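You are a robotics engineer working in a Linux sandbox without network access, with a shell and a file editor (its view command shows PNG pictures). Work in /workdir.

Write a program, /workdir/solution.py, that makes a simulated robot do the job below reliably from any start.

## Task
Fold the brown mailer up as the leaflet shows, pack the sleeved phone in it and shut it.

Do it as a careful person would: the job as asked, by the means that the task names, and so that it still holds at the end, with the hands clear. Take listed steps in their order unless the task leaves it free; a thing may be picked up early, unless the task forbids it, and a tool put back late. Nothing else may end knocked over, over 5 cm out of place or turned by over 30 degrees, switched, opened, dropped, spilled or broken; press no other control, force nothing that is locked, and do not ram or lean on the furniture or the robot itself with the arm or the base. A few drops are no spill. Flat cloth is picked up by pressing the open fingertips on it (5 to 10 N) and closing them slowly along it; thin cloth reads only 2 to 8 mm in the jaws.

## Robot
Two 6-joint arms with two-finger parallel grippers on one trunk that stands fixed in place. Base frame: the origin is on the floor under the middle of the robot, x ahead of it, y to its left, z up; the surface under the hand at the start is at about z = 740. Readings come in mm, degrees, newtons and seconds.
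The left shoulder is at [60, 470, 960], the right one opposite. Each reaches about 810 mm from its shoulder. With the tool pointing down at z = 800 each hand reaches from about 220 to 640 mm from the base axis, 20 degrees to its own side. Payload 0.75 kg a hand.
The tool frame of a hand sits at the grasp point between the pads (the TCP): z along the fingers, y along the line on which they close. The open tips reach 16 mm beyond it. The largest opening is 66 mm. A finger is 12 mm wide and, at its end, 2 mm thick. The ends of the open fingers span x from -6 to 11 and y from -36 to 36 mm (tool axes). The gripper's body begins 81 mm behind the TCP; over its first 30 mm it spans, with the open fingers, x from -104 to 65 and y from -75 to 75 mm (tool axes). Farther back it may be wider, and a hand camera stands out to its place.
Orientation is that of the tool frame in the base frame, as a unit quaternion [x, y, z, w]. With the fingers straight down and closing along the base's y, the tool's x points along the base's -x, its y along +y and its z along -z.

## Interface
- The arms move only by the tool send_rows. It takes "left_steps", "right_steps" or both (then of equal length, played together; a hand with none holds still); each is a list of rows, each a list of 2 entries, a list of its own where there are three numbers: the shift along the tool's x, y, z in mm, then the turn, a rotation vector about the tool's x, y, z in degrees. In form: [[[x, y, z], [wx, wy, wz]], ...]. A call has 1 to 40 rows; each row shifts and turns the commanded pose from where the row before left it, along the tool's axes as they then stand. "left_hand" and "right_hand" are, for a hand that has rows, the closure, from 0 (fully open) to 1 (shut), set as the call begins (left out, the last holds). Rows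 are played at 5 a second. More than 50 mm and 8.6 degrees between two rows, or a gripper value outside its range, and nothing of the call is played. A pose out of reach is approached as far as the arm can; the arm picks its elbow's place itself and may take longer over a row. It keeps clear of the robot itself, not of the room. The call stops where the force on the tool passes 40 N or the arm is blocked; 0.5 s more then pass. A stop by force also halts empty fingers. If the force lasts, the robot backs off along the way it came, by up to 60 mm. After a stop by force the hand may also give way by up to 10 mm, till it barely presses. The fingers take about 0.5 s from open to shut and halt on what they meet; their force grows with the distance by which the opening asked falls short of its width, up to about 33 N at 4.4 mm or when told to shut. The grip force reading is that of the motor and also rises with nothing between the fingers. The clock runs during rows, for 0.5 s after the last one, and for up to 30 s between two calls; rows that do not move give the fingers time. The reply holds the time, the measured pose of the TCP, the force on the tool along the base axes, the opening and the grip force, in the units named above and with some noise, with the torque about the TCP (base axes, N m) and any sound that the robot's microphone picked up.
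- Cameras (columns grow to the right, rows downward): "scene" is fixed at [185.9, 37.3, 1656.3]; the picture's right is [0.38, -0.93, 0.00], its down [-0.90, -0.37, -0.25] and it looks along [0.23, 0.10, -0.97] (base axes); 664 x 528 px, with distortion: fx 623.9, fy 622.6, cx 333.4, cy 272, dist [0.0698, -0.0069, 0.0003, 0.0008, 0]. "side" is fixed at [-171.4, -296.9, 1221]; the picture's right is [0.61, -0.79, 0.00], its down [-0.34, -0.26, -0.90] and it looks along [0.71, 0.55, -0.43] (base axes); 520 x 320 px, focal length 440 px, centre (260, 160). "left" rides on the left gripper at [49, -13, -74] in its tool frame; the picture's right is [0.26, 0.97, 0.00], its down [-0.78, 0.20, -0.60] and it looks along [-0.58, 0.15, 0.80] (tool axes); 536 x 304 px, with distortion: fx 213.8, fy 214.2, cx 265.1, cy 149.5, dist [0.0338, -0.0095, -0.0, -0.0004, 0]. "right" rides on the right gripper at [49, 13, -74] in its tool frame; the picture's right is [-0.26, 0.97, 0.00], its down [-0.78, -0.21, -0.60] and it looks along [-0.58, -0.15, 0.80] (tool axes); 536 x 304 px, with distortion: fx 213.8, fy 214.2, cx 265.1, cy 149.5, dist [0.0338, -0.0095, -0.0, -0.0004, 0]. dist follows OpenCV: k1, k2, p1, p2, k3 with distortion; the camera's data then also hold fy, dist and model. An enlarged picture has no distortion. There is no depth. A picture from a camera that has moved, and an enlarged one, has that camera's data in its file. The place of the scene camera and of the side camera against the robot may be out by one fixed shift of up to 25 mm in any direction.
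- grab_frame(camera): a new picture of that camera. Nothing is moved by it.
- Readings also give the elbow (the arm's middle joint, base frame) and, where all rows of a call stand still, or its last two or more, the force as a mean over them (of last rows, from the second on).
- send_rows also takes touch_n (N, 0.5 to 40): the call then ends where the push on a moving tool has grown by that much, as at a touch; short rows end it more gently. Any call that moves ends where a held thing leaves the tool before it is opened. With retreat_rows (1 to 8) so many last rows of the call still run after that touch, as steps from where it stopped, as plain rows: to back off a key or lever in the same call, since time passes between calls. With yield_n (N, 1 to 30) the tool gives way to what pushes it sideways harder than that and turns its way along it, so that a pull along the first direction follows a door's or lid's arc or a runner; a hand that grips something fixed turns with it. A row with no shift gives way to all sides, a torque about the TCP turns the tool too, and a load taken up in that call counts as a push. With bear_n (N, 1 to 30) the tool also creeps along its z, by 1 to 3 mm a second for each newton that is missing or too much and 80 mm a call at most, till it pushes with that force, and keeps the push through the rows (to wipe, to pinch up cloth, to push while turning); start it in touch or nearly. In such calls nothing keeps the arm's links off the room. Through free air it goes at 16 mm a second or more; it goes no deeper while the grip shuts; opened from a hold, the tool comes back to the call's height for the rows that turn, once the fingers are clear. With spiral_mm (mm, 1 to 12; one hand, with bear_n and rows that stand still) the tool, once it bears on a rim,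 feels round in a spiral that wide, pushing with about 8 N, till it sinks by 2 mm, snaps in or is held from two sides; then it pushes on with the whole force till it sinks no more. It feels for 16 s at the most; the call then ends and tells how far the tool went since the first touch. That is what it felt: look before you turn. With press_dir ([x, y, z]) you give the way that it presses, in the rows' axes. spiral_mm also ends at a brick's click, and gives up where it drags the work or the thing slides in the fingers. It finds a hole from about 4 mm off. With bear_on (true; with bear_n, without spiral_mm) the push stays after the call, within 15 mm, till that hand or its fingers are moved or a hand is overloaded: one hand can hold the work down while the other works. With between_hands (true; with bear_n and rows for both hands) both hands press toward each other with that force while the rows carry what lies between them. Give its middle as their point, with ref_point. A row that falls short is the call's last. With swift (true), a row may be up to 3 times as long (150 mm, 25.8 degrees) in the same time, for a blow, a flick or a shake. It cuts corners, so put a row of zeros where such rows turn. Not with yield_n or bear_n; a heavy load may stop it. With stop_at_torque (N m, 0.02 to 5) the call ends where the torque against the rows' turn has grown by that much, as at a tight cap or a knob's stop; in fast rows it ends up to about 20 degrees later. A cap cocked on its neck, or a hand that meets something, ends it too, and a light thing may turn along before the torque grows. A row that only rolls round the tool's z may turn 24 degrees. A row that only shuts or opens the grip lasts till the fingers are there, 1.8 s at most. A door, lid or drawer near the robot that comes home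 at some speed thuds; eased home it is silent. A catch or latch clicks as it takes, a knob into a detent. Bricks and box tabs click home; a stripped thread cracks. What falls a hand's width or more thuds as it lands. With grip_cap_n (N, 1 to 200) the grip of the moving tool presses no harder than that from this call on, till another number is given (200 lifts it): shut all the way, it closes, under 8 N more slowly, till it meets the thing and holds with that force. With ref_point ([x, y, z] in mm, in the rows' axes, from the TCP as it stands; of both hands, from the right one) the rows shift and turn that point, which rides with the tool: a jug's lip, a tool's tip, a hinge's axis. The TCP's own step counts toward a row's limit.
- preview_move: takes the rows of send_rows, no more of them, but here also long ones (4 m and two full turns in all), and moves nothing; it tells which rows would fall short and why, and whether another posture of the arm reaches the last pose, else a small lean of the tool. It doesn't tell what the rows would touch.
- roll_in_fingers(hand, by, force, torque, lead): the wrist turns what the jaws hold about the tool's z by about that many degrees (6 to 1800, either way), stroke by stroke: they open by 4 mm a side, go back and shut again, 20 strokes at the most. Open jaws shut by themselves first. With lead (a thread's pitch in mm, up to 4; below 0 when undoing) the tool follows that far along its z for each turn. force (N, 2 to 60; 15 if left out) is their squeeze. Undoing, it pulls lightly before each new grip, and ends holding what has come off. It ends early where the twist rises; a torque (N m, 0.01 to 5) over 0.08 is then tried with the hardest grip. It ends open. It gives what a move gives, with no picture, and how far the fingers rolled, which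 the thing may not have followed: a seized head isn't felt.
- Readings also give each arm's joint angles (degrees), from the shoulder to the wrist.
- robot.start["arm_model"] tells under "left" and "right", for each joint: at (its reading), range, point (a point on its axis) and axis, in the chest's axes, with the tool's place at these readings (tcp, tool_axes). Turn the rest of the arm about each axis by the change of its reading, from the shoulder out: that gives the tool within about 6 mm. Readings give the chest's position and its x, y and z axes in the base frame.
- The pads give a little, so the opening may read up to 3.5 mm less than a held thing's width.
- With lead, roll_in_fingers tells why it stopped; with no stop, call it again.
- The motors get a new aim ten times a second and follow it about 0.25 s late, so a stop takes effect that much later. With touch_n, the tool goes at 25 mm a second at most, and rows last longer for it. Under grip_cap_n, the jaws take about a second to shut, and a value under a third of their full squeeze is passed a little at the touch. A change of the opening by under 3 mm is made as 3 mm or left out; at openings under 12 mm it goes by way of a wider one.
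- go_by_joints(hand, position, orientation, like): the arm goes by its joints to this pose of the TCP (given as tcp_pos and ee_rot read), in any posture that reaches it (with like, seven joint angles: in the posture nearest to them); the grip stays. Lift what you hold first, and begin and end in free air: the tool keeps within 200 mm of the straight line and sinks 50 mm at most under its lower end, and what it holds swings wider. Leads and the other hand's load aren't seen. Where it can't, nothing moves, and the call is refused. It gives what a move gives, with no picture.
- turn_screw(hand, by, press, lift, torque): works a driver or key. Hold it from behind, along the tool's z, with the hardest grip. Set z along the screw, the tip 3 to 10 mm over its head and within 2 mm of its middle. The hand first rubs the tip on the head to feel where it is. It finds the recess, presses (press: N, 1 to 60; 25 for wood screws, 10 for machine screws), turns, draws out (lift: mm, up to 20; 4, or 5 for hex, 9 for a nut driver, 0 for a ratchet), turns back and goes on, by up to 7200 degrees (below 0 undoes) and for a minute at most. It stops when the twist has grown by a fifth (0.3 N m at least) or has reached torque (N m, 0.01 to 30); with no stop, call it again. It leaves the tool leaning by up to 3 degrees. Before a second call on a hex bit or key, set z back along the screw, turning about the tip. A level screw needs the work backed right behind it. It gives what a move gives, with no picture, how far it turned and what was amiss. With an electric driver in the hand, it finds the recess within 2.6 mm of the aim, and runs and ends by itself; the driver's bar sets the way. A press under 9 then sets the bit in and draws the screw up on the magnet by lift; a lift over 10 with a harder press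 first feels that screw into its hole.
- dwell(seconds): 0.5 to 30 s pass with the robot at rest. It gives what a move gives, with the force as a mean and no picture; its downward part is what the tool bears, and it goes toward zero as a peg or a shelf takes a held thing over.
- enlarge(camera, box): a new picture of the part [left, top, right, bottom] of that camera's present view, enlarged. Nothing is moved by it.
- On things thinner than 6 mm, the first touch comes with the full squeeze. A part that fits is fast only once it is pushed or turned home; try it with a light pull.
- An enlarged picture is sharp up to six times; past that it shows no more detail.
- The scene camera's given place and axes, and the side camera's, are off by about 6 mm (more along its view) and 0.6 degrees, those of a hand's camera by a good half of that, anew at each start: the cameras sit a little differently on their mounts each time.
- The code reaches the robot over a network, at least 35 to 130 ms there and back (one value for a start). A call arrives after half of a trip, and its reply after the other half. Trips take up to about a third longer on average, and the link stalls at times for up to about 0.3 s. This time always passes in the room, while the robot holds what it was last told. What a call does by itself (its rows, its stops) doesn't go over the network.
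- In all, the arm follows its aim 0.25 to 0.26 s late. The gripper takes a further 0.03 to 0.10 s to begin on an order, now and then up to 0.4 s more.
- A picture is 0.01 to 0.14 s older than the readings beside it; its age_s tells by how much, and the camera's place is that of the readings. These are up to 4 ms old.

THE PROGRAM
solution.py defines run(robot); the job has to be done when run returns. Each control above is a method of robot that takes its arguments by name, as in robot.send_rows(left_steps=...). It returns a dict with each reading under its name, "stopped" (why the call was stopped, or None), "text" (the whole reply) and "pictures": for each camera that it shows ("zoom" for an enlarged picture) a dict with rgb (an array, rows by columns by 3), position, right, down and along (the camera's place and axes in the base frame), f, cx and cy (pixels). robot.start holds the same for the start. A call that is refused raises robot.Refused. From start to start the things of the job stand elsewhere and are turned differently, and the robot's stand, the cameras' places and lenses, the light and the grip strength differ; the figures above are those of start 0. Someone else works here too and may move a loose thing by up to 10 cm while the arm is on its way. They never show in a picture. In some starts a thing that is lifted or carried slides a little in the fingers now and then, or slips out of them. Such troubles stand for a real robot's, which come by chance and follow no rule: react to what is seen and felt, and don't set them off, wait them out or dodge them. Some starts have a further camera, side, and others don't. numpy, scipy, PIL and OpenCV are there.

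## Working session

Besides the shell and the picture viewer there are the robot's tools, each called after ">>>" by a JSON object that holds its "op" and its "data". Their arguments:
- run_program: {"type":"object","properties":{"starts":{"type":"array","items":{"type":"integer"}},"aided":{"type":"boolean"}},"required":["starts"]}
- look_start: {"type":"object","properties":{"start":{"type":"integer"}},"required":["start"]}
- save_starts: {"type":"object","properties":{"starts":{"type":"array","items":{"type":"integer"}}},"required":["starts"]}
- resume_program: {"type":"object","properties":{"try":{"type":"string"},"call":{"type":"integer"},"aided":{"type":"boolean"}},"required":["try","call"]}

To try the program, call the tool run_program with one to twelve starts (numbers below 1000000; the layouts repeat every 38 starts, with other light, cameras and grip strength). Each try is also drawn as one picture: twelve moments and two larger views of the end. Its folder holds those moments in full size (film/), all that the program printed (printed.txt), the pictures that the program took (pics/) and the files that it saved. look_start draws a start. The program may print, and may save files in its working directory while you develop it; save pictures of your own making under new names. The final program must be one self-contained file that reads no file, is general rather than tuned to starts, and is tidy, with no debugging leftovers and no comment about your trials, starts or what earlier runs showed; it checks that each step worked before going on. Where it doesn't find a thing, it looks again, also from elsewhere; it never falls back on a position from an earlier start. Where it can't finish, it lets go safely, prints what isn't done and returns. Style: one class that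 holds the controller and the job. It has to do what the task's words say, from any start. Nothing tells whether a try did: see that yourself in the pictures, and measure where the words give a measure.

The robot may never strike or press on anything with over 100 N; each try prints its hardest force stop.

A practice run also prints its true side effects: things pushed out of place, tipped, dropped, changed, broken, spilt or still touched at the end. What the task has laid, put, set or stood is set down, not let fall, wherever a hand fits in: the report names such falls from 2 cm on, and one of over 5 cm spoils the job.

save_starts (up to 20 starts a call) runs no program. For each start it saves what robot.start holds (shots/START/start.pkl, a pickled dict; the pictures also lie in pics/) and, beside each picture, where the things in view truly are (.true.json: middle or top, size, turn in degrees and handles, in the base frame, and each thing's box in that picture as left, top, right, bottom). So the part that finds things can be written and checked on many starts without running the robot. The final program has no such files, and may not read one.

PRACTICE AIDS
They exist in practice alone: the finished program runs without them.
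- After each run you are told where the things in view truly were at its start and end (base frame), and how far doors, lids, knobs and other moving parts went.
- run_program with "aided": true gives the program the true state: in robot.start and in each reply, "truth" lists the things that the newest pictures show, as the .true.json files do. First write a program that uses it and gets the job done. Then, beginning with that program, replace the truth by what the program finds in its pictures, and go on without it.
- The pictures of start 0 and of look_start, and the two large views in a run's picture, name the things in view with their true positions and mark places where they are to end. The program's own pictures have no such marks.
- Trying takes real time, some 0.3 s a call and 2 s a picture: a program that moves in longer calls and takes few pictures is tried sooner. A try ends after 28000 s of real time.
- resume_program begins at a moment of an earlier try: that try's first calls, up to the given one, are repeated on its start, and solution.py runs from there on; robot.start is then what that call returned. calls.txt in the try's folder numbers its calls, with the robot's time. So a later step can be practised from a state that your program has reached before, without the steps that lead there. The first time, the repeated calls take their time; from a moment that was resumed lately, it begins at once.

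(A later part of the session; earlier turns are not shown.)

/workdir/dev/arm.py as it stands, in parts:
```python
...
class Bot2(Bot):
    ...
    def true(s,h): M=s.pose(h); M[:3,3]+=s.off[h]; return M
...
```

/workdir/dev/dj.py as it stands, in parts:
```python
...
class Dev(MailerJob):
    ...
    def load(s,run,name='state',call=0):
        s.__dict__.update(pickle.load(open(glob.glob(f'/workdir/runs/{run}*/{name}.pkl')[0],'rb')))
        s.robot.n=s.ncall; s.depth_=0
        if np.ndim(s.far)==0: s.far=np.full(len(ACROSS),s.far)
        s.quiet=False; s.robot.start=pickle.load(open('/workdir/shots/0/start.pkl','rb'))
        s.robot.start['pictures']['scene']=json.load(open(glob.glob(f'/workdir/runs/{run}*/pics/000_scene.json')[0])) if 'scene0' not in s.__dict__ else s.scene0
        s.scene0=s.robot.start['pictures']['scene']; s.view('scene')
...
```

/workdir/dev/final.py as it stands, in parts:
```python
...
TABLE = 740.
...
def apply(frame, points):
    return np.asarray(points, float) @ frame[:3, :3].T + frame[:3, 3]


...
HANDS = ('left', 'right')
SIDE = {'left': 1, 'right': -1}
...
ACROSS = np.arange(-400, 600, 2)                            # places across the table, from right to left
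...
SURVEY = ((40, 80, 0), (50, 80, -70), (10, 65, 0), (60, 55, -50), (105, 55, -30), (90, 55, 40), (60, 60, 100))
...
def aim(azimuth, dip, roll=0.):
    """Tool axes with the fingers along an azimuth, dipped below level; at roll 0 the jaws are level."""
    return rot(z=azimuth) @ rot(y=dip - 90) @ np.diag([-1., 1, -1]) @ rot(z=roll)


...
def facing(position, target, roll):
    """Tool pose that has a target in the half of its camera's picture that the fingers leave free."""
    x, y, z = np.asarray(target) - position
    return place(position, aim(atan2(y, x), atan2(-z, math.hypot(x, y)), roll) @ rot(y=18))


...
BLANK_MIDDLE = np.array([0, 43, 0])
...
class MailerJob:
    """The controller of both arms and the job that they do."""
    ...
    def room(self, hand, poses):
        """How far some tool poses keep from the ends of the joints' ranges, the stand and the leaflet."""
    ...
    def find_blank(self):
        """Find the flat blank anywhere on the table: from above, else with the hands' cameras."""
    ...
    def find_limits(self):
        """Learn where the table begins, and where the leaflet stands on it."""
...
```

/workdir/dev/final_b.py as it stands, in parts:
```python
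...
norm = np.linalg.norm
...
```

```bash
cd /workdir; cat src/b_vision.py; ls dev; ls shots | wc -l
```

```text
def blank_map():
    """The number of the panel at every half millimetre of the flat blank, 0 beside it."""
    image = np.zeros((760, 880), np.uint8)
    for number, panel in enumerate(PANELS.values(), 1):
        cv2.fillPoly(image, [np.int32((np.array(panel[3]) + BLANK_CORNER) * 32)], number, shift=4)
    return image


def outline_samples():
    """Points along the outlines of the panels: their panel, their place and their outward normal."""
    samples = []
    for index, panel in enumerate(PANELS.values()):
        corners = np.array([(x, y, 0.) for x, y in panel[3]])
        following = np.roll(corners, -1, axis=0)
        up = np.array([0, 0, np.sign(np.cross(corners, following)[:, 2].sum())])
        for a, b in zip(corners, following):
            count = round(norm(b - a) / 5)
            samples += [(index, a + (b - a) * (i + .5) / count, np.cross(b - a, up) / norm(b - a))
                        for i in range(count)]
    return [np.array(column) for column in zip(*samples)]


BLANK_CORNER = np.array([220, 120])
BLANK = blank_map()
EDGE_PANEL, EDGE_POINT, EDGE_NORMAL = outline_samples()


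def frame_stack(box, angles):
    return np.array(list(panel_frames(box, angles).values()))


def carried(frames, points):
    """Points, each moved by its own frame."""
    return np.einsum('nij,nj->ni', frames[:, :3, :3], points) + frames[:, :3, 3]


def mailer_solids(angles):
    """The corners of each panel, in the mailer's frame."""
    frames = panel_frames(np.eye(4), angles)
    return [apply(frames[name], [(x, y, MID) for x, y in panel[3]]) for name, panel in PANELS.items()]


def block(half_x, half_y, bottom, top):
    return np.array([(x, y, z) for x in (-half_x, half_x) for y in (-half_y, half_y) for z in (bottom, top)], float)


TRAY = block(65, 95, 0, 11)
PHONE = block(28, 63, 4, 28)


# ---------------------------------------------------------------- pictures

# The kinds of pixels, by their hues: the logarithms of red and of blue over green.
HUES = {'grey': (0, -.03), 'table': (-.19, -.14), 'card': (.21, -.32), 'paper': (.06, -.15), 'tray': (-.18, .24),
        'sleeve': (.27, -.02), 'phone': (.6, -.08), 'label': (.08, -.6), 'other': (-.5, .55)}
KIND = {name: index for index, name in enumerate(HUES)}
PHONE_KINDS = ('sleeve', 'phone', 'label')


def is_kind(kinds, *names):
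    return np.isin(kinds, [KIND[name] for name in names])


def square(size):
    return np.ones((size, size), np.uint8)


def camera_frame(picture):
    u, _, v = np.linalg.svd(np.c_[picture['right'], picture['down'], picture['along']])
    return pose(picture['position'], u @ v)


def make_view(picture, frame):
    """A picture with its camera, balanced in colour by the table, and the kind of each pixel."""
    rgb = cv2.GaussianBlur(picture['rgb'].astype(np.float32), (0, 0), .7) + 4
    hue = np.log(rgb[..., ::2] / rgb[..., 1:2])
    for _ in range(2):
        off = norm(hue - HUES['table'], axis=2) + (rgb[..., 1] <= 40)
        table = off <= max(.13, np.percentile(off, 4))
        cast = (np.median(hue[table], axis=0) - HUES['table']).astype(np.float32)
        hue -= cast
        rgb[..., ::2] /= np.exp(cast)
    kinds = np.uint8(np.argmin([((hue - np.float32(known)) ** 2).sum(2) for known in HUES.values()], axis=0))
    bright = np.median(rgb[table, 1])
    kinds[(rgb.max(2) < 25) | is_kind(kinds, 'paper') & (rgb[..., 1] < .75 * bright)] = KIND['grey']
    # Glare next to pink is a washed-out part of the sleeve.
    pink, glare = is_kind(kinds, 'sleeve', 'phone'), (picture['rgb'][..., 0] > 235) & ~is_kind(kinds, 'card')
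    count, patches = cv2.connectedComponents(cv2.dilate(np.uint8(glare | pink), square(3)))
    kinds[glare & (np.bincount(patches[pink], minlength=count) > 30)[patches]] = KIND['sleeve']
    return SimpleNamespace(rgb=rgb, kinds=kinds, bright=bright, frame=frame, dist=picture.get('dist', np.zeros(5)),
                           centre=np.array([picture['cx'], picture['cy']]) - .5,
                           focal=np.array([picture['f'], picture.get('fy', picture['f'])]))


def project(view, points, frame=None):
    """Pixels of points; those that the lens cannot see land far outside the picture."""
    local = apply(inv(view.frame if frame is None else frame), points)
    seen = norm(local[..., :2], axis=-1) < 1.6 * local[..., 2]
    x, y = np.moveaxis(local[..., :2] / np.where(seen, local[..., 2], 1e9)[..., None], -1, 0)
    k1, k2, p1, p2, k3 = view.dist
    r = x * x + y * y
    bent = np.stack([x * k + 2 * p1 * x * y + p2 * (r + 2 * x * x), y * k + p1 * (r + 2 * y * y) + 2 * p2 * x * y], -1)
    return np.where(seen[..., None], bent * view.focal + view.centre, -1000)


def sample(image, pixels, smooth=True):
    return cv2.remap(image, pixels.astype(np.float32), None, cv2.INTER_LINEAR if smooth else cv2.INTER_NEAREST)


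def table_map(view, xs, ys):
    """What a view shows at a grid of places on the table."""
    x, y = np.meshgrid(xs, ys, indexing='ij')
    return sample(view.kinds, project(view, np.stack([x, y, 0 * x + TABLE], -1)), smooth=False)


def worth(kinds):
    """For each kind of pixel, whether it speaks for a thing of some kinds, against it, or may be hiding it."""
    return np.array([1 if name in kinds else 0 if name in ('grey', 'paper') else -1 for name in HUES], np.float32)


def search(view, solids, kinds, guess, reach, turns, cell):
    """The pose near a guess at which some solids best cover the pixels of their kinds, and how well they do."""
    def shadows(turn):
        eye, frame = view.frame[:3, 3], guess @ pose(turn=rot(z=turn))
        placed = [apply(frame, solid) - eye for solid in solids]
        return [eye[:2] - guess[:2, 3] + p[:, :2] * (TABLE - eye[2]) / p[:, 2:] for p in placed]

    size = math.ceil((max(norm(np.vstack(shadows(turn)), axis=1).max() for turn in turns[::4]) + 20) / cell)
    offsets = np.arange(-size - reach // cell, size + reach // cell + 1) * cell
    xs, ys = guess[0, 3] + offsets, guess[1, 3] + offsets
    seen = worth(kinds)[table_map(view, xs, ys)]
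    band = cv2.getStructuringElement(cv2.MORPH_ELLIPSE, (2 * (12 // cell) + 1,) * 2)
    best, quality = guess, -1
    for turn in turns:
        cover = np.zeros((2 * size + 1,) * 2, np.float32)
        for shadow in shadows(turn):
            cv2.fillConvexPoly(cover, cv2.convexHull(np.int32((shadow[:, ::-1] / cell + size) * 16)), 1, shift=4)
        wide = cv2.dilate(cover, band)
        scores = cv2.matchTemplate(seen, 2 * cover - wide, cv2.TM_CCORR) / wide.sum()
        i, j = np.unravel_index(np.argmax(scores), scores.shape)
        if scores[i, j] > quality:
            best, quality = on_table(xs[size + i], ys[size + j], yaw_of(guess) + turn), scores[i, j]
    return best, quality


def sight(view, box):
    """The camera's frame, turned so that the flat blank best covers the card in its picture."""
    inside = np.uint8(BLANK[::16, ::16] > 0)
    rows, columns = np.nonzero(cv2.dilate(inside, square(5)))
    points = apply(box, np.c_[np.c_[columns, rows] * 8 - BLANK_CORNER, 0 * rows])[None]
    signs, seen = 2. * inside[rows, columns] - 1, worth(('card',))[view.kinds]
    turns = itertools.product(range(-14, 15, 2), range(-14, 15, 2), range(-6, 7, 3))
    return max((view.frame @ pose(turn=rot(*turn)) for turn in turns),
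               key=lambda frame: sample(seen, project(view, points, frame), smooth=False)[0] @ signs)


def hit(number, frame, eye, rays, face):
    """How far along each ray from the eye a panel lies; infinite for the rays that pass it."""
    start, ways = (eye - frame[:3, 3]) @ frame[:3, :3], rays @ frame[:3, :3]
    far = (face - start[2]) / (ways[:, 2] + 1e-9)
    cells = (start[:2] + BLANK_CORNER + far[:, None] * ways[:, :2]) * 2 + .5
    x, y = np.clip(cells, 0, np.array(BLANK.shape[::-1]) - 1).astype(int).T
    return np.where((BLANK[y, x] == number) & (far > 0), far, np.inf)


def first_hit(frames, eye, rays):
    hits = [hit(number, frame, eye, rays, face) for number, frame in enumerate(frames, 1) for face in (0, CARD)]
    return np.min(hits, axis=0)


def judge(view, middle):
    """A function that tells how badly some panel frames explain a view: by card in the wrong
    place, and by changes of shade within a panel."""
    eye = view.frame[:3, 3]
    grid = np.mgrid[-230:231:5, -230:231:5].reshape(2, -1).T
    points = middle + grid @ np.linalg.svd([middle - eye])[2][1:]
    pixels = project(view, points)[None]
    kinds, red = sample(view.kinds, pixels, smooth=False)[0], sample(view.rgb, pixels)[0, :, 0]
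    plain = is_kind(kinds, 'card', 'table', 'tray') | is_kind(kinds, 'grey', 'paper') & (red > .55 * view.bright)
    rays, card, shade = points[plain] - eye, is_kind(kinds[plain], 'card'), np.log(red[plain] + 8)
    known = {}

    def cost(frames):
        depths = [np.full(len(rays), 1e9)]
        for number, frame in enumerate(frames, 1):
            if number not in known or (known[number][0] != frame).any():
                known[number] = frame, hit(number, frame, eye, rays, MID)
            depths.append(known[number][1])
        panel = np.argmin(depths, axis=0)
        both = card & (panel > 0)
        means = np.bincount(panel[both], shade[both]) / np.bincount(panel[both]).clip(1)
        return (card != (panel > 0)).sum() + np.minimum(((shade[both] - means[panel[both]]) / .5) ** 2, .7).sum()

    return cost


def bend_to_match(views, box, angles, creases):
    """The pose of the mailer, and the angles of some creases, that explain the views best."""
    def state(x):
        return box @ pose((x[0], x[1], 0), rot(z=x[2] / 2)), {**angles, **dict(zip(creases, x[3:]))}

    def cost(x):
        frames = frame_stack(*state(x))
        return sum(one(frames) for one in judges) + .05 * abs(x - old).sum()

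    def polish(x):
        least, moves = cost(x), np.eye(len(x))
        moves = np.vstack([moves, moves[3:-1] - moves[4:]])
        for size in (12, 6, 6, 3, 3):
            for move in np.vstack([moves, -moves]) * size:
                while (trial := cost(x + move)) < least:
                    x, least = x + move, trial
        return x

    judges = [judge(view, apply(box, BLANK_MIDDLE + (0, 0, 40))) for view in views]
    old = np.array([0, 0, 0] + [angles[name] for name in creases], float)
    lowest = [-45 if name.endswith('ear') else 0 for name in creases]
    grids = [np.linspace(low, 90, (19, 10, 6)[len(creases) - 1]) for low in lowest]
    best = polish(min([old] + [np.r_[0, 0, 0, shape] for shape in itertools.product(*grids)], key=cost))
    for index, low in enumerate(lowest, 3):
        best = min([best] + [np.r_[best[:index], angle, best[index + 1:]] for angle in range(low, 100, 9)], key=cost)
    return state(polish(best))


def contour(view, frame, frames):
    """The edges of the mailer that stand out in a view: for each sample its panel, its place on the
    panel, its pixel, the way out across it, and whether more card lies behind it."""
    eye, own = frame[:3, 3], frames[EDGE_PANEL]
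    local = np.einsum('nji,nj->ni', own[:, :3, :3], eye - own[:, :3, 3]) - EDGE_POINT
    upper = (local[:, 2] > MID) != ((local * EDGE_NORMAL).sum(1) > 0)
    points = EDGE_POINT + np.outer(upper, (0, 0, CARD))
    places, within = carried(own, points), carried(own, EDGE_POINT - 3 * EDGE_NORMAL + (0, 0, MID))
    rays, along = places - eye, carried(own, points + np.cross(EDGE_NORMAL, (0, 0, 1))) - places
    out = np.cross(rays, along)
    out *= (np.sign((out * (places - within)).sum(1)) / norm(out, axis=1))[:, None]
    gap = np.min([(first_hit(frames, eye, rays + out * mm) - 1) * norm(rays, axis=1) for mm in (1, 4.5)], axis=0)
    pixels = project(view, places, frame)
    tangent = project(view, places + along, frame) - pixels
    across = np.c_[tangent[:, 1], -tangent[:, 0]] / (norm(tangent, axis=1, keepdims=True) + 1e-9)
    across *= np.sign((across * (project(view, places + out, frame) - pixels)).sum(1))[:, None]
    keep = (gap > 5) & (pixels > 3).all(1) & (pixels < np.array(view.kinds.shape[::-1]) - 4).all(1)
    return EDGE_PANEL[keep], points[keep], pixels[keep], across[keep], np.isfinite(gap[keep])


def edge_offsets(view, pixels, across, inner, reach):
    """How far across each expected edge the picture has one, in pixels, how clearly, and whether nothing hides it."""
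    if not len(pixels):
        return inner, inner, inner
    ticks = np.arange(-reach - 3, reach + 3.1, .5)
    spots = pixels[:, None] + across[:, None] * ticks[:, None]
    rgb, kinds = sample(view.rgb, spots), sample(view.kinds, spots, smooth=False)
    red, light = rgb[..., 0] - rgb[..., 1], rgb.sum(2)
    level = light[:, 4:-8] + light[:, 8:-4] + 60
    outline = (red[:, 4:-8] - red[:, 8:-4]) / level * 25 * is_kind(kinds[:, 12:], 'table')
    shading = abs(light[:, 4:-8] - light[:, 8:-4]) / level * 6 * is_kind(kinds[:, 12:], 'card')
    strength = np.where(inner[:, None], shading, outline) * is_kind(kinds[:, :-12], 'card')
    ticks, rows = ticks[6:-6], np.arange(len(pixels))
    peak = np.clip(np.argmax(strength / (1 + (ticks / reach) ** 2), axis=1), 1, len(ticks) - 2)
    before, at, after = (strength[rows, peak + i] for i in (-1, 0, 1))
    fine = np.clip((before - after) / np.minimum(before - 2 * at + after, -1e-6), -1, 1) / 4
    return ticks[peak] + fine, np.clip(2 * at - .3, 0, 1), is_kind(kinds[:, [0, -1]], 'card', 'table').all(1)


def fit(views, box, angles, slack, reaches):
    """Move the mailer, its creases and the cameras till the model's edges lie on those in the views. The slack
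    tells how far 'box' and 'camera' (mm, degrees) and each named crease may be off. Gives the box,
    the angles, the cameras' frames and the share of the unhidden outline that was found in place."""
    def state(x):
        moves = x[3 + len(creases):].reshape(-1, 6)
        return (box @ pose((x[0], x[1], 0), rot(z=x[2])),
                {**angles, **{name: angles[name] + change for name, change in zip(creases, x[3:])}},
                [view.frame @ pose(move[:3], rot(*move[3:])) for view, move in zip(views, moves)])

    def misses(x):
        *shape, cameras = state(x)
        frames = frame_stack(*shape)
        return np.concatenate([((project(view, carried(frames[panels], points), camera) - targets) * across).sum(1)
                               for view, camera, (panels, points, targets, across, *_) in zip(views, cameras, edges)])

    creases = [name for name in slack if name in PANELS]
    sigma = np.r_[np.array(slack['box'])[[0, 0, 1]], [slack[name] for name in creases],
                  np.tile(np.repeat(slack['camera'], 3), len(views))]
    x = np.zeros(len(sigma))
    for reach in reaches:
        *shape, cameras = state(x)
        edges = []
        for view, camera in zip(views, cameras):
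            panels, points, pixels, across, inner = contour(view, camera, frame_stack(*shape))
            offsets, clear, shown = edge_offsets(view, pixels, across, inner, reach)
            edges.append((panels, points, pixels + across * offsets[:, None], across, clear, inner, shown & ~inner))
        clear, inner, outline = (np.concatenate([edge[i] for edge in edges]) for i in (4, 5, 6))
        miss = misses(x)
        slopes = np.array([(misses(x + step) - miss) / .01 for step in np.eye(len(x)) * .01]).T
        change = np.zeros(len(x))
        for _ in range(5):
            weights = clear * np.where(inner, .3, 1) / (1 + ((miss + slopes @ change) * 4 / reach) ** 2) / reach
            change = -np.linalg.solve(slopes.T @ (slopes * weights[:, None]) + np.diag(sigma ** -2.),
                                      slopes.T @ (weights * miss) + x / sigma ** 2)
        x += change
    return (*state(x), ((abs(misses(x)) < 1.2) & (clear > .2) & outline).sum() / max(120, outline.sum()))
__pycache__
arm.py
build.py
cal.py
chk.py
core.py
dj.py
dry.py
e1.py
ed.py
exp14.py
exp15_survey.py
exp19.py
exp23.py
exp25.py
final.py
final_b.py
final_old.py
geom.py
job.py
lat.py
lib.py
lk.py
model.py
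mont.py
opt.py
plot.py
pnp.py
pp.py
rec.py
replay.py
rq.py
rr.py
sheet.py
sweep.py
t1.py
t10.py
t11.py
t12.py
t13.py
t14.py
t15.py
t16.py
t17.py
t18.py
t19.py
t2.py
t20.py
t21.py
t22.py
t23.py
t24.py
t25.py
t3.py
t30.py
t31.png
t31.py
t32.py
t33.py
t34.py
t35.png
t35.py
t4.py
t5.py
t6.py
t7.py
t8.py
t9.py
t_c.py
t_col.py
t_find.py
t_fk.py
t_fr.py
t_fr2.py
t_fr3.py
t_g.py
t_h.py
t_id.py
t_lay.py
t_out.py
t_v.py
118
```

```bash
cd /workdir/dev; cat t35.py | head -60; cat dj.py | head -120; cat build.py
```

```text
from dj import *
import sys
pal=np.array([(90,90,90),(0,160,0),(0,120,220),(255,255,255),(255,0,0),(200,100,255),(0,0,255),(0,255,255),(255,0,255)],np.uint8)
ims=[]
for n in sys.argv[1:]:
    d='/workdir/shots/'+n; st=pickle.load(open(d+'/start.pkl','rb')); T={t['name']:t for t in json.load(open(d+'/pics/000_scene.true.json'))['things']}
    p=st['pictures']['scene']; v=make_view(p,camera_frame(p)); b=(T.get('blue parts tray') or T['sleeved phone'])['box']; x,y=(b[0]+b[2])//2,(b[1]+b[3])//2
    f=lambda im:np.pad(im,((90,90),(90,90),(0,0)))[y+10:y+170,x+10:x+170]
    im=np.ascontiguousarray(np.hstack([f(p['rgb'][...,::-1]),f(pal[v.kinds])])); cv2.putText(im,n,(2,14),0,.5,(0,255,255)); ims.append(im)
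ims+=[ims[0]*0]*(-len(ims)%4)
cv2.imwrite('t35.png',np.vstack([np.hstack(ims[i:i+4]) for i in range(0,len(ims),4)]))
"""dev wrapper round the assembled job"""
import glob,json,pickle,numpy as np
src=''.join(open(f).read() for f in sorted(glob.glob('/workdir/src/[a-y]_*.py'))); open('/workdir/dev/job.py','w').write(src)
from job import *
np.set_printoptions(precision=1,suppress=True,linewidth=220)
NM={'front wall':'front','back wall':'back','lid':'lid','tuck flap':'tuck'}
for h in HANDS: NM.update({f'{h} {a}':f'{h} {b}' for a,b in {'outer wall':'outer','wall top':'top','inner wall':'inner','front ear':'front ear','back ear':'back ear','lid wing':'wing'}.items()})
SH=lambda n:''.join(w[0].upper() if w in HANDS else w[0]+'e' if w in('front','back') and 'ear' in n else '' if w=='ear' else w for w in n.split())
def fit_truth(T):
    A=[];B=[]
    if 'brown mailer' not in T: return None
    A.append((0,0)); B.append(T['brown mailer']['centre'][:2]); y0=T['brown mailer']['yaw']
    for k,p in (('front wall',(0,-54)),('back wall',(0,54)),('left outer wall',(-93.2,0)),('right outer wall',(93.2,0))):
        if 'brown mailer '+k in T: A.append(p); B.append(T['brown mailer '+k]['pivot'][:2])
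    A=np.c_[np.array(A,float),np.zeros(len(A))]; B=np.array(B)
    x=least_squares(lambda x:np.r_[(apply(on_table(*x),A)[:,:2]-B).ravel(),x[2]-y0],[*B[0],y0]).x
    return on_table(*x)
class Spy:
    def __init__(s,r): s.r=r; s.n=0
    def __getattr__(s,n):
        f=getattr(s.r,n)
        if not callable(f) or n=='Refused': return f
        def g(**k):
            s.n+=1; r=f(**k)
            if 'out of reach' in r.get('text',''): print('SHORT',[l[:300] for l in r['text'].split('\n') if 'reach' in l])
            if r.get('stopped'): print('STOP',r['stopped'][:70])
            if r.get("heard"): print("HEARD",r["heard"])
            return r
        return g
class Dev(MailerJob):
    quiet=False; eps=1.2; tags=()
    def truth(s,*cams):
        T={}
        for c in cams:
            for t in s.robot.grab_frame(camera=c).get('truth',[]): T[t['name']]=t
        return T,{NM[k[13:]]:t['now'] for k,t in T.items() if k[13:] in NM}
    def dbg(s,tag,hand=None,cams=None):
        if s.quiet is True: return
        loud=s.quiet!=2 or tag in s.tags
        T,a=({},{}) if not loud else s.truth(*(cams or ([hand] if hand else ['scene']))); m=T.get('brown mailer',{}); o=''
        if hand:
            Mi=inv(s.box); w=s.reply[hand+'_opening']; c=s.contact[hand]; c=np.array([c[0],np.sign(c[1])*w/2,c[2]])
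            o=f"pt {apply(Mi@s.where(hand),c)} err {apply(Mi@s.where(hand),TIP)-apply(Mi@s.wanted(hand),TIP)} w {w} g {s.reply[hand+'_gripper_force']} F {s.reply[hand+'_ft_force']@s.box[:3,:3]} oF {s.reply[OTHER[hand]+'_ft_force']@s.box[:3,:3]}"
        last=getattr(s,'_a',{}); (print if loud else s.trace)(tag,o,{SH(k):v for k,v in a.items() if abs(v-last.get(k,0))>s.eps},*([m['centre'],m['yaw'],m['tilt']] if m else [])); s._a={**last,**{k:v for k,v in a.items() if abs(v-last.get(k,0))>s.eps}}
    def trace(s,*a): print(s.robot.n,*a,file=open('trace.txt','a'))
    def __init__(s,robot): super().__init__(Spy(robot)); s.robot.n=0
    def play(s,h,path,*a,**k):
        super().play(h,path,*a,**k)
        if not isinstance(s.robot.r,type): open('log.txt','a').write(' '.join(f'{v:.3f}' for v in np.r_[SIDE[h],s.goal[h],s.heading[h],s.force[h],s.joints(h)-s.goal[h],s.reply[h+'_ft_force'],getattr(s,'bias',{h:np.zeros(6)})[h]])+'\n')
    def note(s,*a):
        if a[0]=='STEP': s.trace(*a)
        if a[0]!='shot' or a[2]<.45: print(*[round(float(v),2) if isinstance(v,(float,np.floating)) else v for v in a])
    def take(s,n,r,k):
        v=super().take(n,r,k); s.__dict__.setdefault('T',{}).update({t['name']:t for t in r.get('truth',[])}); s.__dict__.setdefault('P',{})[n]=(r['pictures'][k],v.frame); return v
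    def look(s,*creases):
        s.T={}; P=s.P={}; old=(s.box,dict(s.angle)); s.nlook=getattr(s,'nlook',0)+1
        try: super().look(*creases)
        finally:
            a={NM[k[13:]]:t['now'] for k,t in s.T.items() if k[13:] in NM}; b=fit_truth(s.T)
            if b is not None: b=getattr(s,'gauge',np.eye(4))@b
            pickle.dump(dict(pics=P,old=old,creases=creases,box=s.box if b is None else b,angle={**s.angle,**a},fresh=list(a),T=s.T),open(f'look{s.nlook:02}.pk','wb'))
            print(f'LOOK{s.nlook} {s.share:.2f}',s.box[:2,3].round(),round(yaw_of(s.box),1),'' if b is None else f'e{apply(inv(b),s.box[:3,3])[:2]} {wrap(yaw_of(s.box)-yaw_of(b)):.1f}',
              ' '.join(f"{SH(k)} {v:.0f}"+(f'/{a[k]:.0f}' if k in a else '') for k,v in s.angle.items() if k in creases or abs(v-old[1][k])>3 or abs(v-a.get(k,v))>5))
    def check_still(s):
        try: super().check_still()
        finally:
            if s.still>10: print('still',s.still)
    def find_thing(s,name,so,k,h):
        s.T={}; f=super().find_thing(name,so,k,h); t=s.T.get('sleeved phone' if name=='phone' else 'blue parts tray')
        if t and h: print('  true',(f[:2,3]-apply(s.gauge,t['centre'])[:2]),round(wrap(2*(yaw_of(f)-t['yaw']))/2))
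        return f
    def adjust(s,scene):
        super().adjust(scene); b=fit_truth(getattr(s,'T',{}))
        if b is not None: s.gauge=s.box@inv(b); print('GAUGE',s.box[:2,3]-b[:2,3],round(yaw_of(s.gauge),2))
    def dump(s,name='state',loud=True):
        pickle.dump({a:v for a,v in s.__dict__.items() if a not in('robot','reply','P','overview')}|{'ncall':s.robot.n+1},open(name+'.pkl','wb')); s.robot.dwell(seconds=.5); (print if loud else s.trace)('DUMP',name,s.robot.n)
    def load(s,run,name='state',call=0):
        s.__dict__.update(pickle.load(open(glob.glob(f'/workdir/runs/{run}*/{name}.pkl')[0],'rb')))
        s.robot.n=s.ncall; s.depth_=0
        if np.ndim(s.far)==0: s.far=np.full(len(ACROSS),s.far)
        s.quiet=False; s.robot.start=pickle.load(open('/workdir/shots/0/start.pkl','rb'))
        s.robot.start['pictures']['scene']=json.load(open(glob.glob(f'/workdir/runs/{run}*/pics/000_scene.json')[0])) if 'scene0' not in s.__dict__ else s.scene0
        s.scene0=s.robot.start['pictures']['scene']; s.view('scene')
    def snap(s,hand,name,box=(150,60,390,240)):
        cv2.imwrite(name+'.png',s.robot.enlarge(camera=hand,box=list(box))['pictures']['zoom']['rgb'][...,::-1])
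    def tipsnap(s,hand,point,half=16):
        pic=s.robot.start['pictures'][hand]; x,y,d=apply(inv(s.mount[hand]),point); m=np.array([pic['cx'],pic['cy']])+pic['f']*np.array([x,y])/d; h=pic['f']*half/d*np.array([1,.75])
        im=s.robot.enlarge(camera=hand,box=np.r_[m-h,m+h].astype(int).tolist())['pictures']['zoom']['rgb'][...,::-1]
        s.__dict__.setdefault('ims',[]).append(cv2.resize(im,(400,300),interpolation=cv2.INTER_AREA))
    def sheet(s,name='sheet',n=4):
        ims=s.ims+[s.ims[0]*0]*(-len(s.ims)%n); cv2.imwrite(name+'.png',np.vstack([np.hstack(ims[i:i+n]) for i in range(0,len(ims),n)])); s.ims=[]
    def attempt(s,what,done,step,*a):
        was=done(); s.depth_=getattr(s,'depth_',0)+1; n=itertools.count()
        def noted(): s.note('STEP',what,next(n)); step()
        try: super().attempt(what,done,noted,*a)
        finally: s.depth_-=1
        if not was and not s.depth_: s.dump(what.replace(' ','_'),False)
    def stages(s,*names):
        try:
            for n in names: getattr(s,n)(); s.dump(n)
        except (Trouble,s.robot.Refused) as t: print('NOT DONE',t); s.dump('fail')
    ALL=('prepare','raise_walls','fold_ears','fold_sides','pack_phone','shut_lid','return_tray')
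    def main(s,first='prepare',tags=()):
        import sys,time
        s.quiet=2; s.tags=tags; t=time.time(); sys.stdout=open('out.txt','w',buffering=1)
        try: s.stages(*s.ALL[s.ALL.index(first):])
        finally:
            sys.stdout=sys.__stdout__; L=open('out.txt').read().split('\n')
            print([l for l in L if l.startswith('NOT') or l.startswith('STEP') and l[-1]!='0'],round(time.time()-t))
"""assemble src -> /workdir/solution.py (and a copy in dev/final.py)"""
import glob,re
t=''.join(open(f).read() for f in sorted(glob.glob('/workdir/src/[a-z]_*.py')))
t=re.sub(r'(?m)^ *self\.(dbg|note|dump)\(.*\n','',t)
t=re.sub(r'(?m)^ *self\.(share|still) = .*\n','',t)
assert not re.search(r'dbg|\.note|dump',t)
compile(t,'solution.py','exec')
for p in ('/workdir/solution.py','/workdir/dev/final.py'): open(p,'w').write(t)
print(len(t.split('\n')),'lines; long:',sum(len(l)>120 for l in t.split('\n')))
```

```bash
cd /workdir/dev; cat dry.py; cat t4.py; ls ../shots | head -130 | tr '\n' ' '
```

```text
"""offline dry run: reach and clearances"""
from dj import *
from scipy.spatial import cKDTree
def _loft(secs,step):
    P=[]
    for (s0,*a),(s1,*b) in zip(secs,secs[1:]):
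        for t in np.linspace(0,1,max(2,int((s1-s0)/step)+1)):
            x0,x1,y0,y1=np.array(a)*(1-t)+np.array(b)*t; z=16-(s0+(s1-s0)*t)
            xs=np.linspace(x0,x1,max(2,int((x1-x0)/step)+1)); ys=np.linspace(y0,y1,max(2,int((y1-y0)/step)+1))
            P+=[(x,y,z) for i,x in enumerate(xs) for j,y in enumerate(ys) if t in(0,1) or i in(0,len(xs)-1) or j in(0,len(ys)-1)]
    return np.array(P)
FING=_loft([(0,-2.5,9.5,0,2),(52,-20,17,3.2,25),(80,-30,22,5,31),(97,-30,25,5,31)],4)
def _body(g):
    return np.vstack([_loft(s,9) for s in ([(97,-35,25,-75,75),(125,-35,25,-75,75)],[(125,-30,30,-30,30),(216,-30,30,-30,30)],[(105,-104,-60,-23,23),(160,-104,-60,-23,23)],
      [(130,-60,-30,-15,15),(170,-60,-30,-15,15)],[(90,42,65,-13*g-12,-13*g+12),(115,25,65,-13*g-12,-13*g+12)])])
BODY={h:_body(SIDE[h]) for h in HANDS}
def fingers(w): return np.vstack([FING+[0,w/2,0],(FING+[0,w/2,0])*[1,-1,1]])
def poly_dist(P,o):
    a=np.array(o,float); b=np.roll(a,-1,0); e=b-a; keep=(e*e).sum(1)>1e-9; a=a[keep]; e=e[keep]; b=b[keep]
    d=P[:,None,:2]-a; t=np.clip((d*e).sum(2)/(e*e).sum(1),0,1); r=np.linalg.norm(d-t[...,None]*e,axis=2).min(1)
    y=P[:,None,1]; ins=(((a[:,1]>y)!=(b[:,1]>y))&(d[...,0]<e[:,0]*d[...,1]/np.where(e[:,1]==0,1e-9,e[:,1]))).sum(1)%2==1
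    return np.hypot(np.where(ins,0,r),np.maximum(0,abs(P[:,2]-1.4)-1.4))
def panels_dist(P,F,skip=(),far=30):
    best=(far,'')
    for n,(_,_,_,o) in PANELS.items():
        if n in skip: continue
        L=apply(inv(F[n]),P); o=np.array(o); m=(abs(L[:,2])<best[0]+3)&(L[:,:2]>o.min(0)-best[0]).all(1)&(L[:,:2]<o.max(0)+best[0]).all(1)
        if m.any():
            d=poly_dist(L[m],o).min()
            if d<best[0]: best=(d,n)
    return best
def cloud(h,M,w):
    f=fingers(w); b=apply(M,BODY[h])
    try:
        q=joints_for(h,M); F=links(h,q); arm=np.linspace(F[2][:3,3],F[4][:3,3],16); b=np.vstack([b,arm-[0,0,25],arm+[0,25,0],arm-[0,25,0]])
    except Trouble: q=None
    return apply(M,f[f[:,2]<10]),b,q
def report(h,M,w,box,ang,skip=()):
    F=panel_frames(box,ang); f,b,q=cloud(h,M,w); A=np.vstack([f,b])
    flat=tuple(n for n in PANELS if F[n][2,2]>.999 and abs(F[n][2,3]-TABLE)<2)
    slab=np.hypot(np.maximum(0,A[:,0]-170),np.maximum(0,np.maximum(A[:,2]-833,785-A[:,2]))).min()
    return dict(f=panels_dist(f,F,tuple(skip)+flat),b=panels_dist(b,F),tab=b[:,2].min()-740,slab=slab,q=q,xmax=A[:,0].max())
def apart(Ml,wl,Mr,wr):
    a=np.vstack(cloud('left',Ml,wl)[:2]); b=np.vstack(cloud('right',Mr,wr)[:2]); return cKDTree(a).query(b,distance_upper_bound=99)[0].min().clip(0,99)
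def show(r): return f"fing {r['f'][0]:.0f} {SH(r['f'][1])} body {r['b'][0]:.0f} {SH(r['b'][1])} tab {r['tab']:.0f} slab {r['slab']:.0f} xmax {r['xmax']:.0f} q {None if r['q'] is None else np.round(r['q']).astype(int).tolist()}"
class Dry(Dev):
    skip=(); quiet=True; every=2
    def __init__(s,box,angle={}):
        s._g={h:joints_for(h,s.rest_pose(h)) for h in HANDS}; s.goal={}
        class R: Refused=KeyError; start={h+'_opening':66 for h in HANDS}
        super().__init__(R); s.box=box; s.angle.update(angle); s.worst={}; s.rows=0
    def read_pose(s,h): return tool_pose(h,s.goal.get(h,s._g[h]))
    def commands(s,h,path,forces=None):
        o=OTHER[h]
        for q in list(path)[::-s.every]:
            M=tool_pose(h,q); r=report(h,M,s.opening[h],s.box,s.angle,s.skip)
            for k,v in (('fing',r['f']),('body',r['b']),('tab',(r['tab'],'')),('slab',(r['slab'],'')),('leaf',((lambda A:(np.interp(A[:,1],ACROSS,s.far)+.58*(A[:,2]-740)-A[:,0]).min())(np.vstack(cloud(h,M,s.opening[h])[:2])),'')),('lee',(leeway(q),f'j{1+np.argmin(np.minimum(q-JOINT_RANGE[:,0],JOINT_RANGE[:,1]-q))}')),
                ('hands',(apart(*((M,s.opening[h],s.wanted(o),s.opening[o]) if h=='left' else (s.wanted(o),s.opening[o],M,s.opening[h]))),''))):
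                if k not in s.worst or v[0]<s.worst[k][0]: s.worst[k]=(v[0],h[0]+':'+SH(v[1]))
        s.rows+=len(path); return super().commands(h,path,forces)
    def send(s,c,**k):
        for h in HANDS: s.reply[h+'_opening']=s.opening[h]+(10 if k.get('grip_cap_n',200)<200 else 0) if getattr(s,'what','')!='pack the phone' else 55; s.reply[h+'_opening']=s.reply[h+'_opening'] or 2; s.reply[h+'_gripper_force']=8; s.reply[h+'_ft_force']=np.array([0,0,30.])
    def jump(s,h,M): s.goal[h]=s.solve(h,M)
    def check_still(s): pass
    def dump(s,*a): pass
    def trace(s,*a): pass
    def look(s,*a): pass
    def wait(s,t): s.rows+=5*t
    def dbg(s,tag,*a,**k): s.mark(tag)
    def mark(s,tag=''):
        if s.worst: print(f'{tag:10}',' | '.join(f'{k} {v:.0f} {n}' for k,(v,n) in s.worst.items()),f'| t {s.rows/5:.0f}')
        s.worst={}
"""dry run of the whole job after prepare, with random outcomes"""
from dry import *
import sys,collections
class D(Dry):
    every=4
    def __init__(s,rng,far):
        s.rng=rng; U=rng.uniform
        super().__init__(None); s.far=far; s.box=s.keep_clear([on_table(345,8,0)],{'front':90})[0]@pose((U(-9,9),U(-9,9),0),rot(z=U(-4,4)))
        s.tray_place=on_table(U(300,450),U(-250,0),U(0,180)); s.tray=s.phone=on_table(U(360,400),U(-350,-300),yaw_of(s.tray_place))
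    def dbg(s,*a,**k): pass
    def note(s,*a): pass
    def find_tray(s): pass
    def find_phone(s,h=None): h and s.view_down(s.phone[:2,3],170)
    def view(s,n): pass
    def withdraw(s): raise SystemError
    def attempt(s,what,done,step,look,tries=3):
        if done(): return
        was=getattr(s,'what',''); s.what=what; U=s.rng.uniform
        try: step()
        except Trouble as t:
            import traceback; FAIL[what+': '+str(t)+' @'+'/'.join(f.name for f in traceback.extract_tb(t.__traceback__)[1:4])].append((round(s.far.min()),*s.box[:2,3].round(),round(yaw_of(s.box))))
            for h in HANDS: s.gate[h]=None; s.jump(h,s.rest_pose(h)); s.opening[h]=66
        s.what=was; A=s.angle; h='left' if 'left' in what else 'right'
        if what=='lift the front wall': A['front']=U(8,18)
        if what=='lift the tuck flap': A['tuck']=U(8,18)
        if what=='raise the front wall': A['front']=U(83,92); A['left front ear']=A['right front ear']=U(-24,0)
        if what=='lift the back wall': A['back']=U(36,54); A['lid']=U(0,3)
        if what=='raise the back wall': A['back']=U(83,90); A['lid']=U(0,10)
        if what.endswith(' ear'): A[what[9:]]=U(74,90)
        if 'side flap' in what: A[h+' inner']=U(9,20)
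        if what.endswith('side wall') and 'raise' in what: A[h+' outer']=U(36,46); A[h+' top']=U(45,55); A[h+' inner']=U(14,24)
        if 'latch' in what: A[h+' outer']=A[h+' top']=A[h+' inner']=90; A['front']=U(84,90); A['back']=U(82,90)
        if 'wing' in what: A[h+' wing']=U(80,95)
        if what=='bend the tuck flap': A['tuck']=U(44,60)
        if what=='lower the lid': A['lid']=U(34,48)
        if what=='shut the lid': A['lid']=90; A['tuck']=90
        if what=='pack the phone': s.phone=s.box
        if what not in('move the mailer',): s.box=s.box@pose((U(-3,3),U(-3,3),0),rot(z=U(-1.5,1.5)))
        W=WORST[what]
        for k,v in s.worst.items():
            if k not in W or v[0]<W[k][0]: W[k]=v
        s.worst={}; TIME[what]=s.rows/5; s.rows=0
    def route(s,g): s.rt=super().route(g); return s.rt
    def grip_track(s,h,spot,az,route): s.rt=route; return super().grip_track(h,spot,az,route)
    def carry(s,h,track,*a):
        super().carry(h,track,*a); U=s.rng.uniform; route=s.rt
        if a: s.tray=route[-1]
        else: s.box=route[-1]@pose((U(-8,8),U(-8,8),0),rot(z=U(-4,4)))
    def tow(s,route): print('TOW',s.box[:2,3],s.angle['lid']); super().tow(route)
FAIL=collections.defaultdict(list); WORST=collections.defaultdict(dict); TIME={}
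FARS=pickle.load(open('/tmp/fars.pk','rb')); LAY=eval(sys.argv[2])
if len(sys.argv)>3: D.commands=MailerJob.commands
for i in range(int(sys.argv[1])):
    rng=np.random.default_rng(i); j=D(rng,FARS[LAY[i%len(LAY)]][1])
    for st in (j.raise_walls,j.fold_ears,j.fold_sides,j.pack_phone,j.shut_lid,j.return_tray): st()
for w,W in WORST.items(): print(f'{w:32}',' | '.join(f'{k} {v:.0f} {n}' for k,(v,n) in W.items() if k not in('fing',)),f't {TIME[w]:.0f}')
for k,v in FAIL.items(): print(len(v),k,np.array(v[:4]).astype(int).tolist())
0 1 10 1000 1001 1002 1003 1004 1005 1006 1007 1008 1009 1010 1011 1012 1013 1014 1015 1016 1017 1018 1019 1020 1021 1022 1023 1024 1025 1026 1027 1028 1029 1030 1031 1032 1033 1034 1035 1036 1037 1038 1039 1040 1041 1042 1043 1044 1045 1046 1047 1048 1049 1050 1051 1052 1053 1054 1055 1056 1057 1058 1059 1060 1061 1062 1063 1064 1065 1066 1067 1068 1069 1070 1071 1072 1073 1074 1075 1076 1077 1078 1079 11 12 13 14 15 16 17 18 19 2 20 21 22 23 24 25 26 27 28 29 3 30 31 32 33 34 35 36 37 4 5 6 7 8 9 
```

```bash
cd /workdir/dev; cat > t36.py <<'E'
from dj import *
import sys
class R:
    Refused=KeyError
    def __init__(s,st): s.start=st
    def grab_frame(s,camera): return s.start
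def count(j):
    out=[]
    for hand in HANDS:
        s, centre = SIDE[hand], apply(j.box, BLANK_MIDDLE); n=0
        anchor = np.array([np.clip(centre[0], 330, 390), s * np.clip(s * centre[1], 30, 230), TABLE])
        for azimuth, dip, roll in SURVEY:
            position = anchor - aim(-s * azimuth, dip)[:, 2] * (140 + .4 * norm(anchor - centre))
            n+=j.room(hand, [facing(position, centre, s * roll)]) > 3
        out.append(int(n))
    return out
for n in list(range(38))+list(range(1000,1080)):
    d=f'/workdir/shots/{n}'; st=pickle.load(open(d+'/start.pkl','rb')); T={t['name']:t for t in json.load(open(d+'/pics/000_scene.true.json'))['things']}
    j=MailerJob(R(st)); j.note=lambda *a:0
    j.far=np.full(len(ACROSS),520)
    try: j.find_blank()
    except Trouble as t: print(n,t); continue
    a=count(j); j.find_limits(); b=count(j)
    L=[v for k,v in T.items() if 'leaflet' in k]
    if a!=b or j.far.min()<480 or j.far.min()>700 or not 200<j.edge<290: print(n,n%38,a,b,j.far.min(),j.edge,L and L[0]['centre'])
E
time python3 t36.py
```

```text
1 1 [7, 7] [7, 7] 570 160 []
2 2 [7, 7] [7, 7] 578 172 []
4 4 [7, 7] [7, 7] 586 188 []
6 6 [7, 6] [7, 6] 618 196 []
10 10 [6, 7] [6, 7] 526 160 []
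12 12 [7, 7] [7, 7] 620 188 []
13 13 [7, 7] [7, 7] 594 180 []
14 14 [6, 7] [6, 7] 552 176 []
15 15 [7, 6] [7, 6] 534 160 []
16 16 [7, 7] [7, 7] 758 212 []
17 17 [7, 7] [7, 7] 584 184 []
19 19 [7, 7] [7, 7] 540 188 []
22 22 [6, 7] [6, 7] 564 164 []
27 27 [7, 6] [7, 6] 576 172 []
28 28 [7, 7] [7, 7] 556 200 []
29 29 [7, 7] [7, 7] 584 168 []
31 31 [7, 6] [7, 6] 600 188 []
32 32 [7, 6] [7, 6] 546 176 []
34 34 [7, 6] [7, 6] 608 184 []
35 35 [7, 6] [7, 6] 640 188 []
36 36 [7, 7] [7, 7] 588 180 []
37 37 [6, 7] [6, 7] 576 176 []
1000 12 [7, 7] [7, 7] 594 168 []
1001 13 [7, 7] [7, 7] 566 176 []
1002 14 [6, 7] [6, 7] 574 188 []
1003 15 [7, 6] [7, 6] 552 184 []
1004 16 [7, 7] [7, 7] 708 256 []
1005 17 [7, 7] [7, 7] 596 180 []
1006 18 [7, 6] [7, 6] 564 164 []
1007 19 [6, 7] [6, 7] 536 192 []
1010 22 [7, 6] [7, 6] 610 200 []
1012 24 [7, 7] [7, 7] 610 200 []
1014 26 [7, 6] [7, 6] 614 172 []
1015 27 [7, 6] [7, 6] 608 192 []
1016 28 [7, 7] [7, 7] 518 160 []
1019 31 [7, 6] [7, 6] 580 172 []
1020 32 [7, 6] [7, 6] 516 160 []
1021 33 [6, 7] [6, 7] 464 172 []
1022 34 [7, 6] [7, 6] 606 192 []
1023 35 [7, 7] [7, 7] 626 184 []
1025 37 [7, 7] [7, 7] 594 160 []
1026 0 [7, 7] [7, 7] 560 160 []
1027 1 [7, 7] [7, 7] 604 188 []
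1028 2 [7, 7] [7, 7] 602 176 []
1029 3 [7, 7] [7, 7] 702 244 []
1030 4 [6, 7] [6, 7] 580 176 []
1031 5 [7, 7] [7, 7] 528 160 []
1034 8 [7, 7] [7, 7] 594 184 []
1035 9 [7, 7] [7, 7] 710 276 []
1036 10 [7, 6] [7, 6] 536 168 []
1037 11 [7, 6] [7, 6] 544 160 []
1038 12 [7, 6] [7, 6] 584 160 []
1039 13 [7, 7] [7, 7] 558 168 []
1040 14 [7, 7] [7, 7] 586 200 []
1041 15 [7, 6] [7, 6] 560 200 []
1043 17 [7, 7] [7, 7] 550 160 []
1044 18 [7, 7] [7, 7] 630 160 []
1046 20 [7, 7] [7, 7] 600 200 []
1047 21 [7, 7] [7, 7] 568 200 []
1048 22 [6, 7] [6, 7] 574 180 []
1051 25 [7, 7] [7, 7] 646 200 []
1052 26 [7, 7] [7, 7] 614 164 []
1053 27 [7, 6] [7, 6] 570 176 []
1054 28 [7, 7] [7, 7] 536 176 []
1055 29 [7, 7] [7, 7] 580 160 []
1056 30 [7, 7] [7, 7] 634 200 []
1057 31 [7, 7] [7, 7] 616 200 []
1058 32 [7, 7] [7, 7] 568 184 []
1059 33 [6, 7] [6, 7] 506 196 []
1060 34 [7, 7] [7, 7] 560 160 []
1061 35 [7, 7] [7, 7] 620 172 []
1063 37 [7, 7] [7, 7] 602 192 []
1064 0 [7, 7] [7, 7] 550 160 []
1065 1 [6, 7] [6, 7] 582 164 []
1066 2 [7, 7] [7, 7] 600 180 []
1067 3 [7, 7] [7, 7] 710 212 []
1072 8 [7, 7] [7, 7] 578 160 []
1073 9 [7, 7] [7, 7] 758 292 []
1074 10 [6, 7] [6, 7] 542 160 []
1075 11 [6, 7] [6, 7] 592 196 []
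1077 13 [7, 7] [7, 7] 608 184 []
1078 14 [6, 7] [6, 7] 536 160 []
1079 15 [7, 6] [7, 6] 540 176 []
real	1m4.354s
user	1m1.345s
sys	0m2.791s
```

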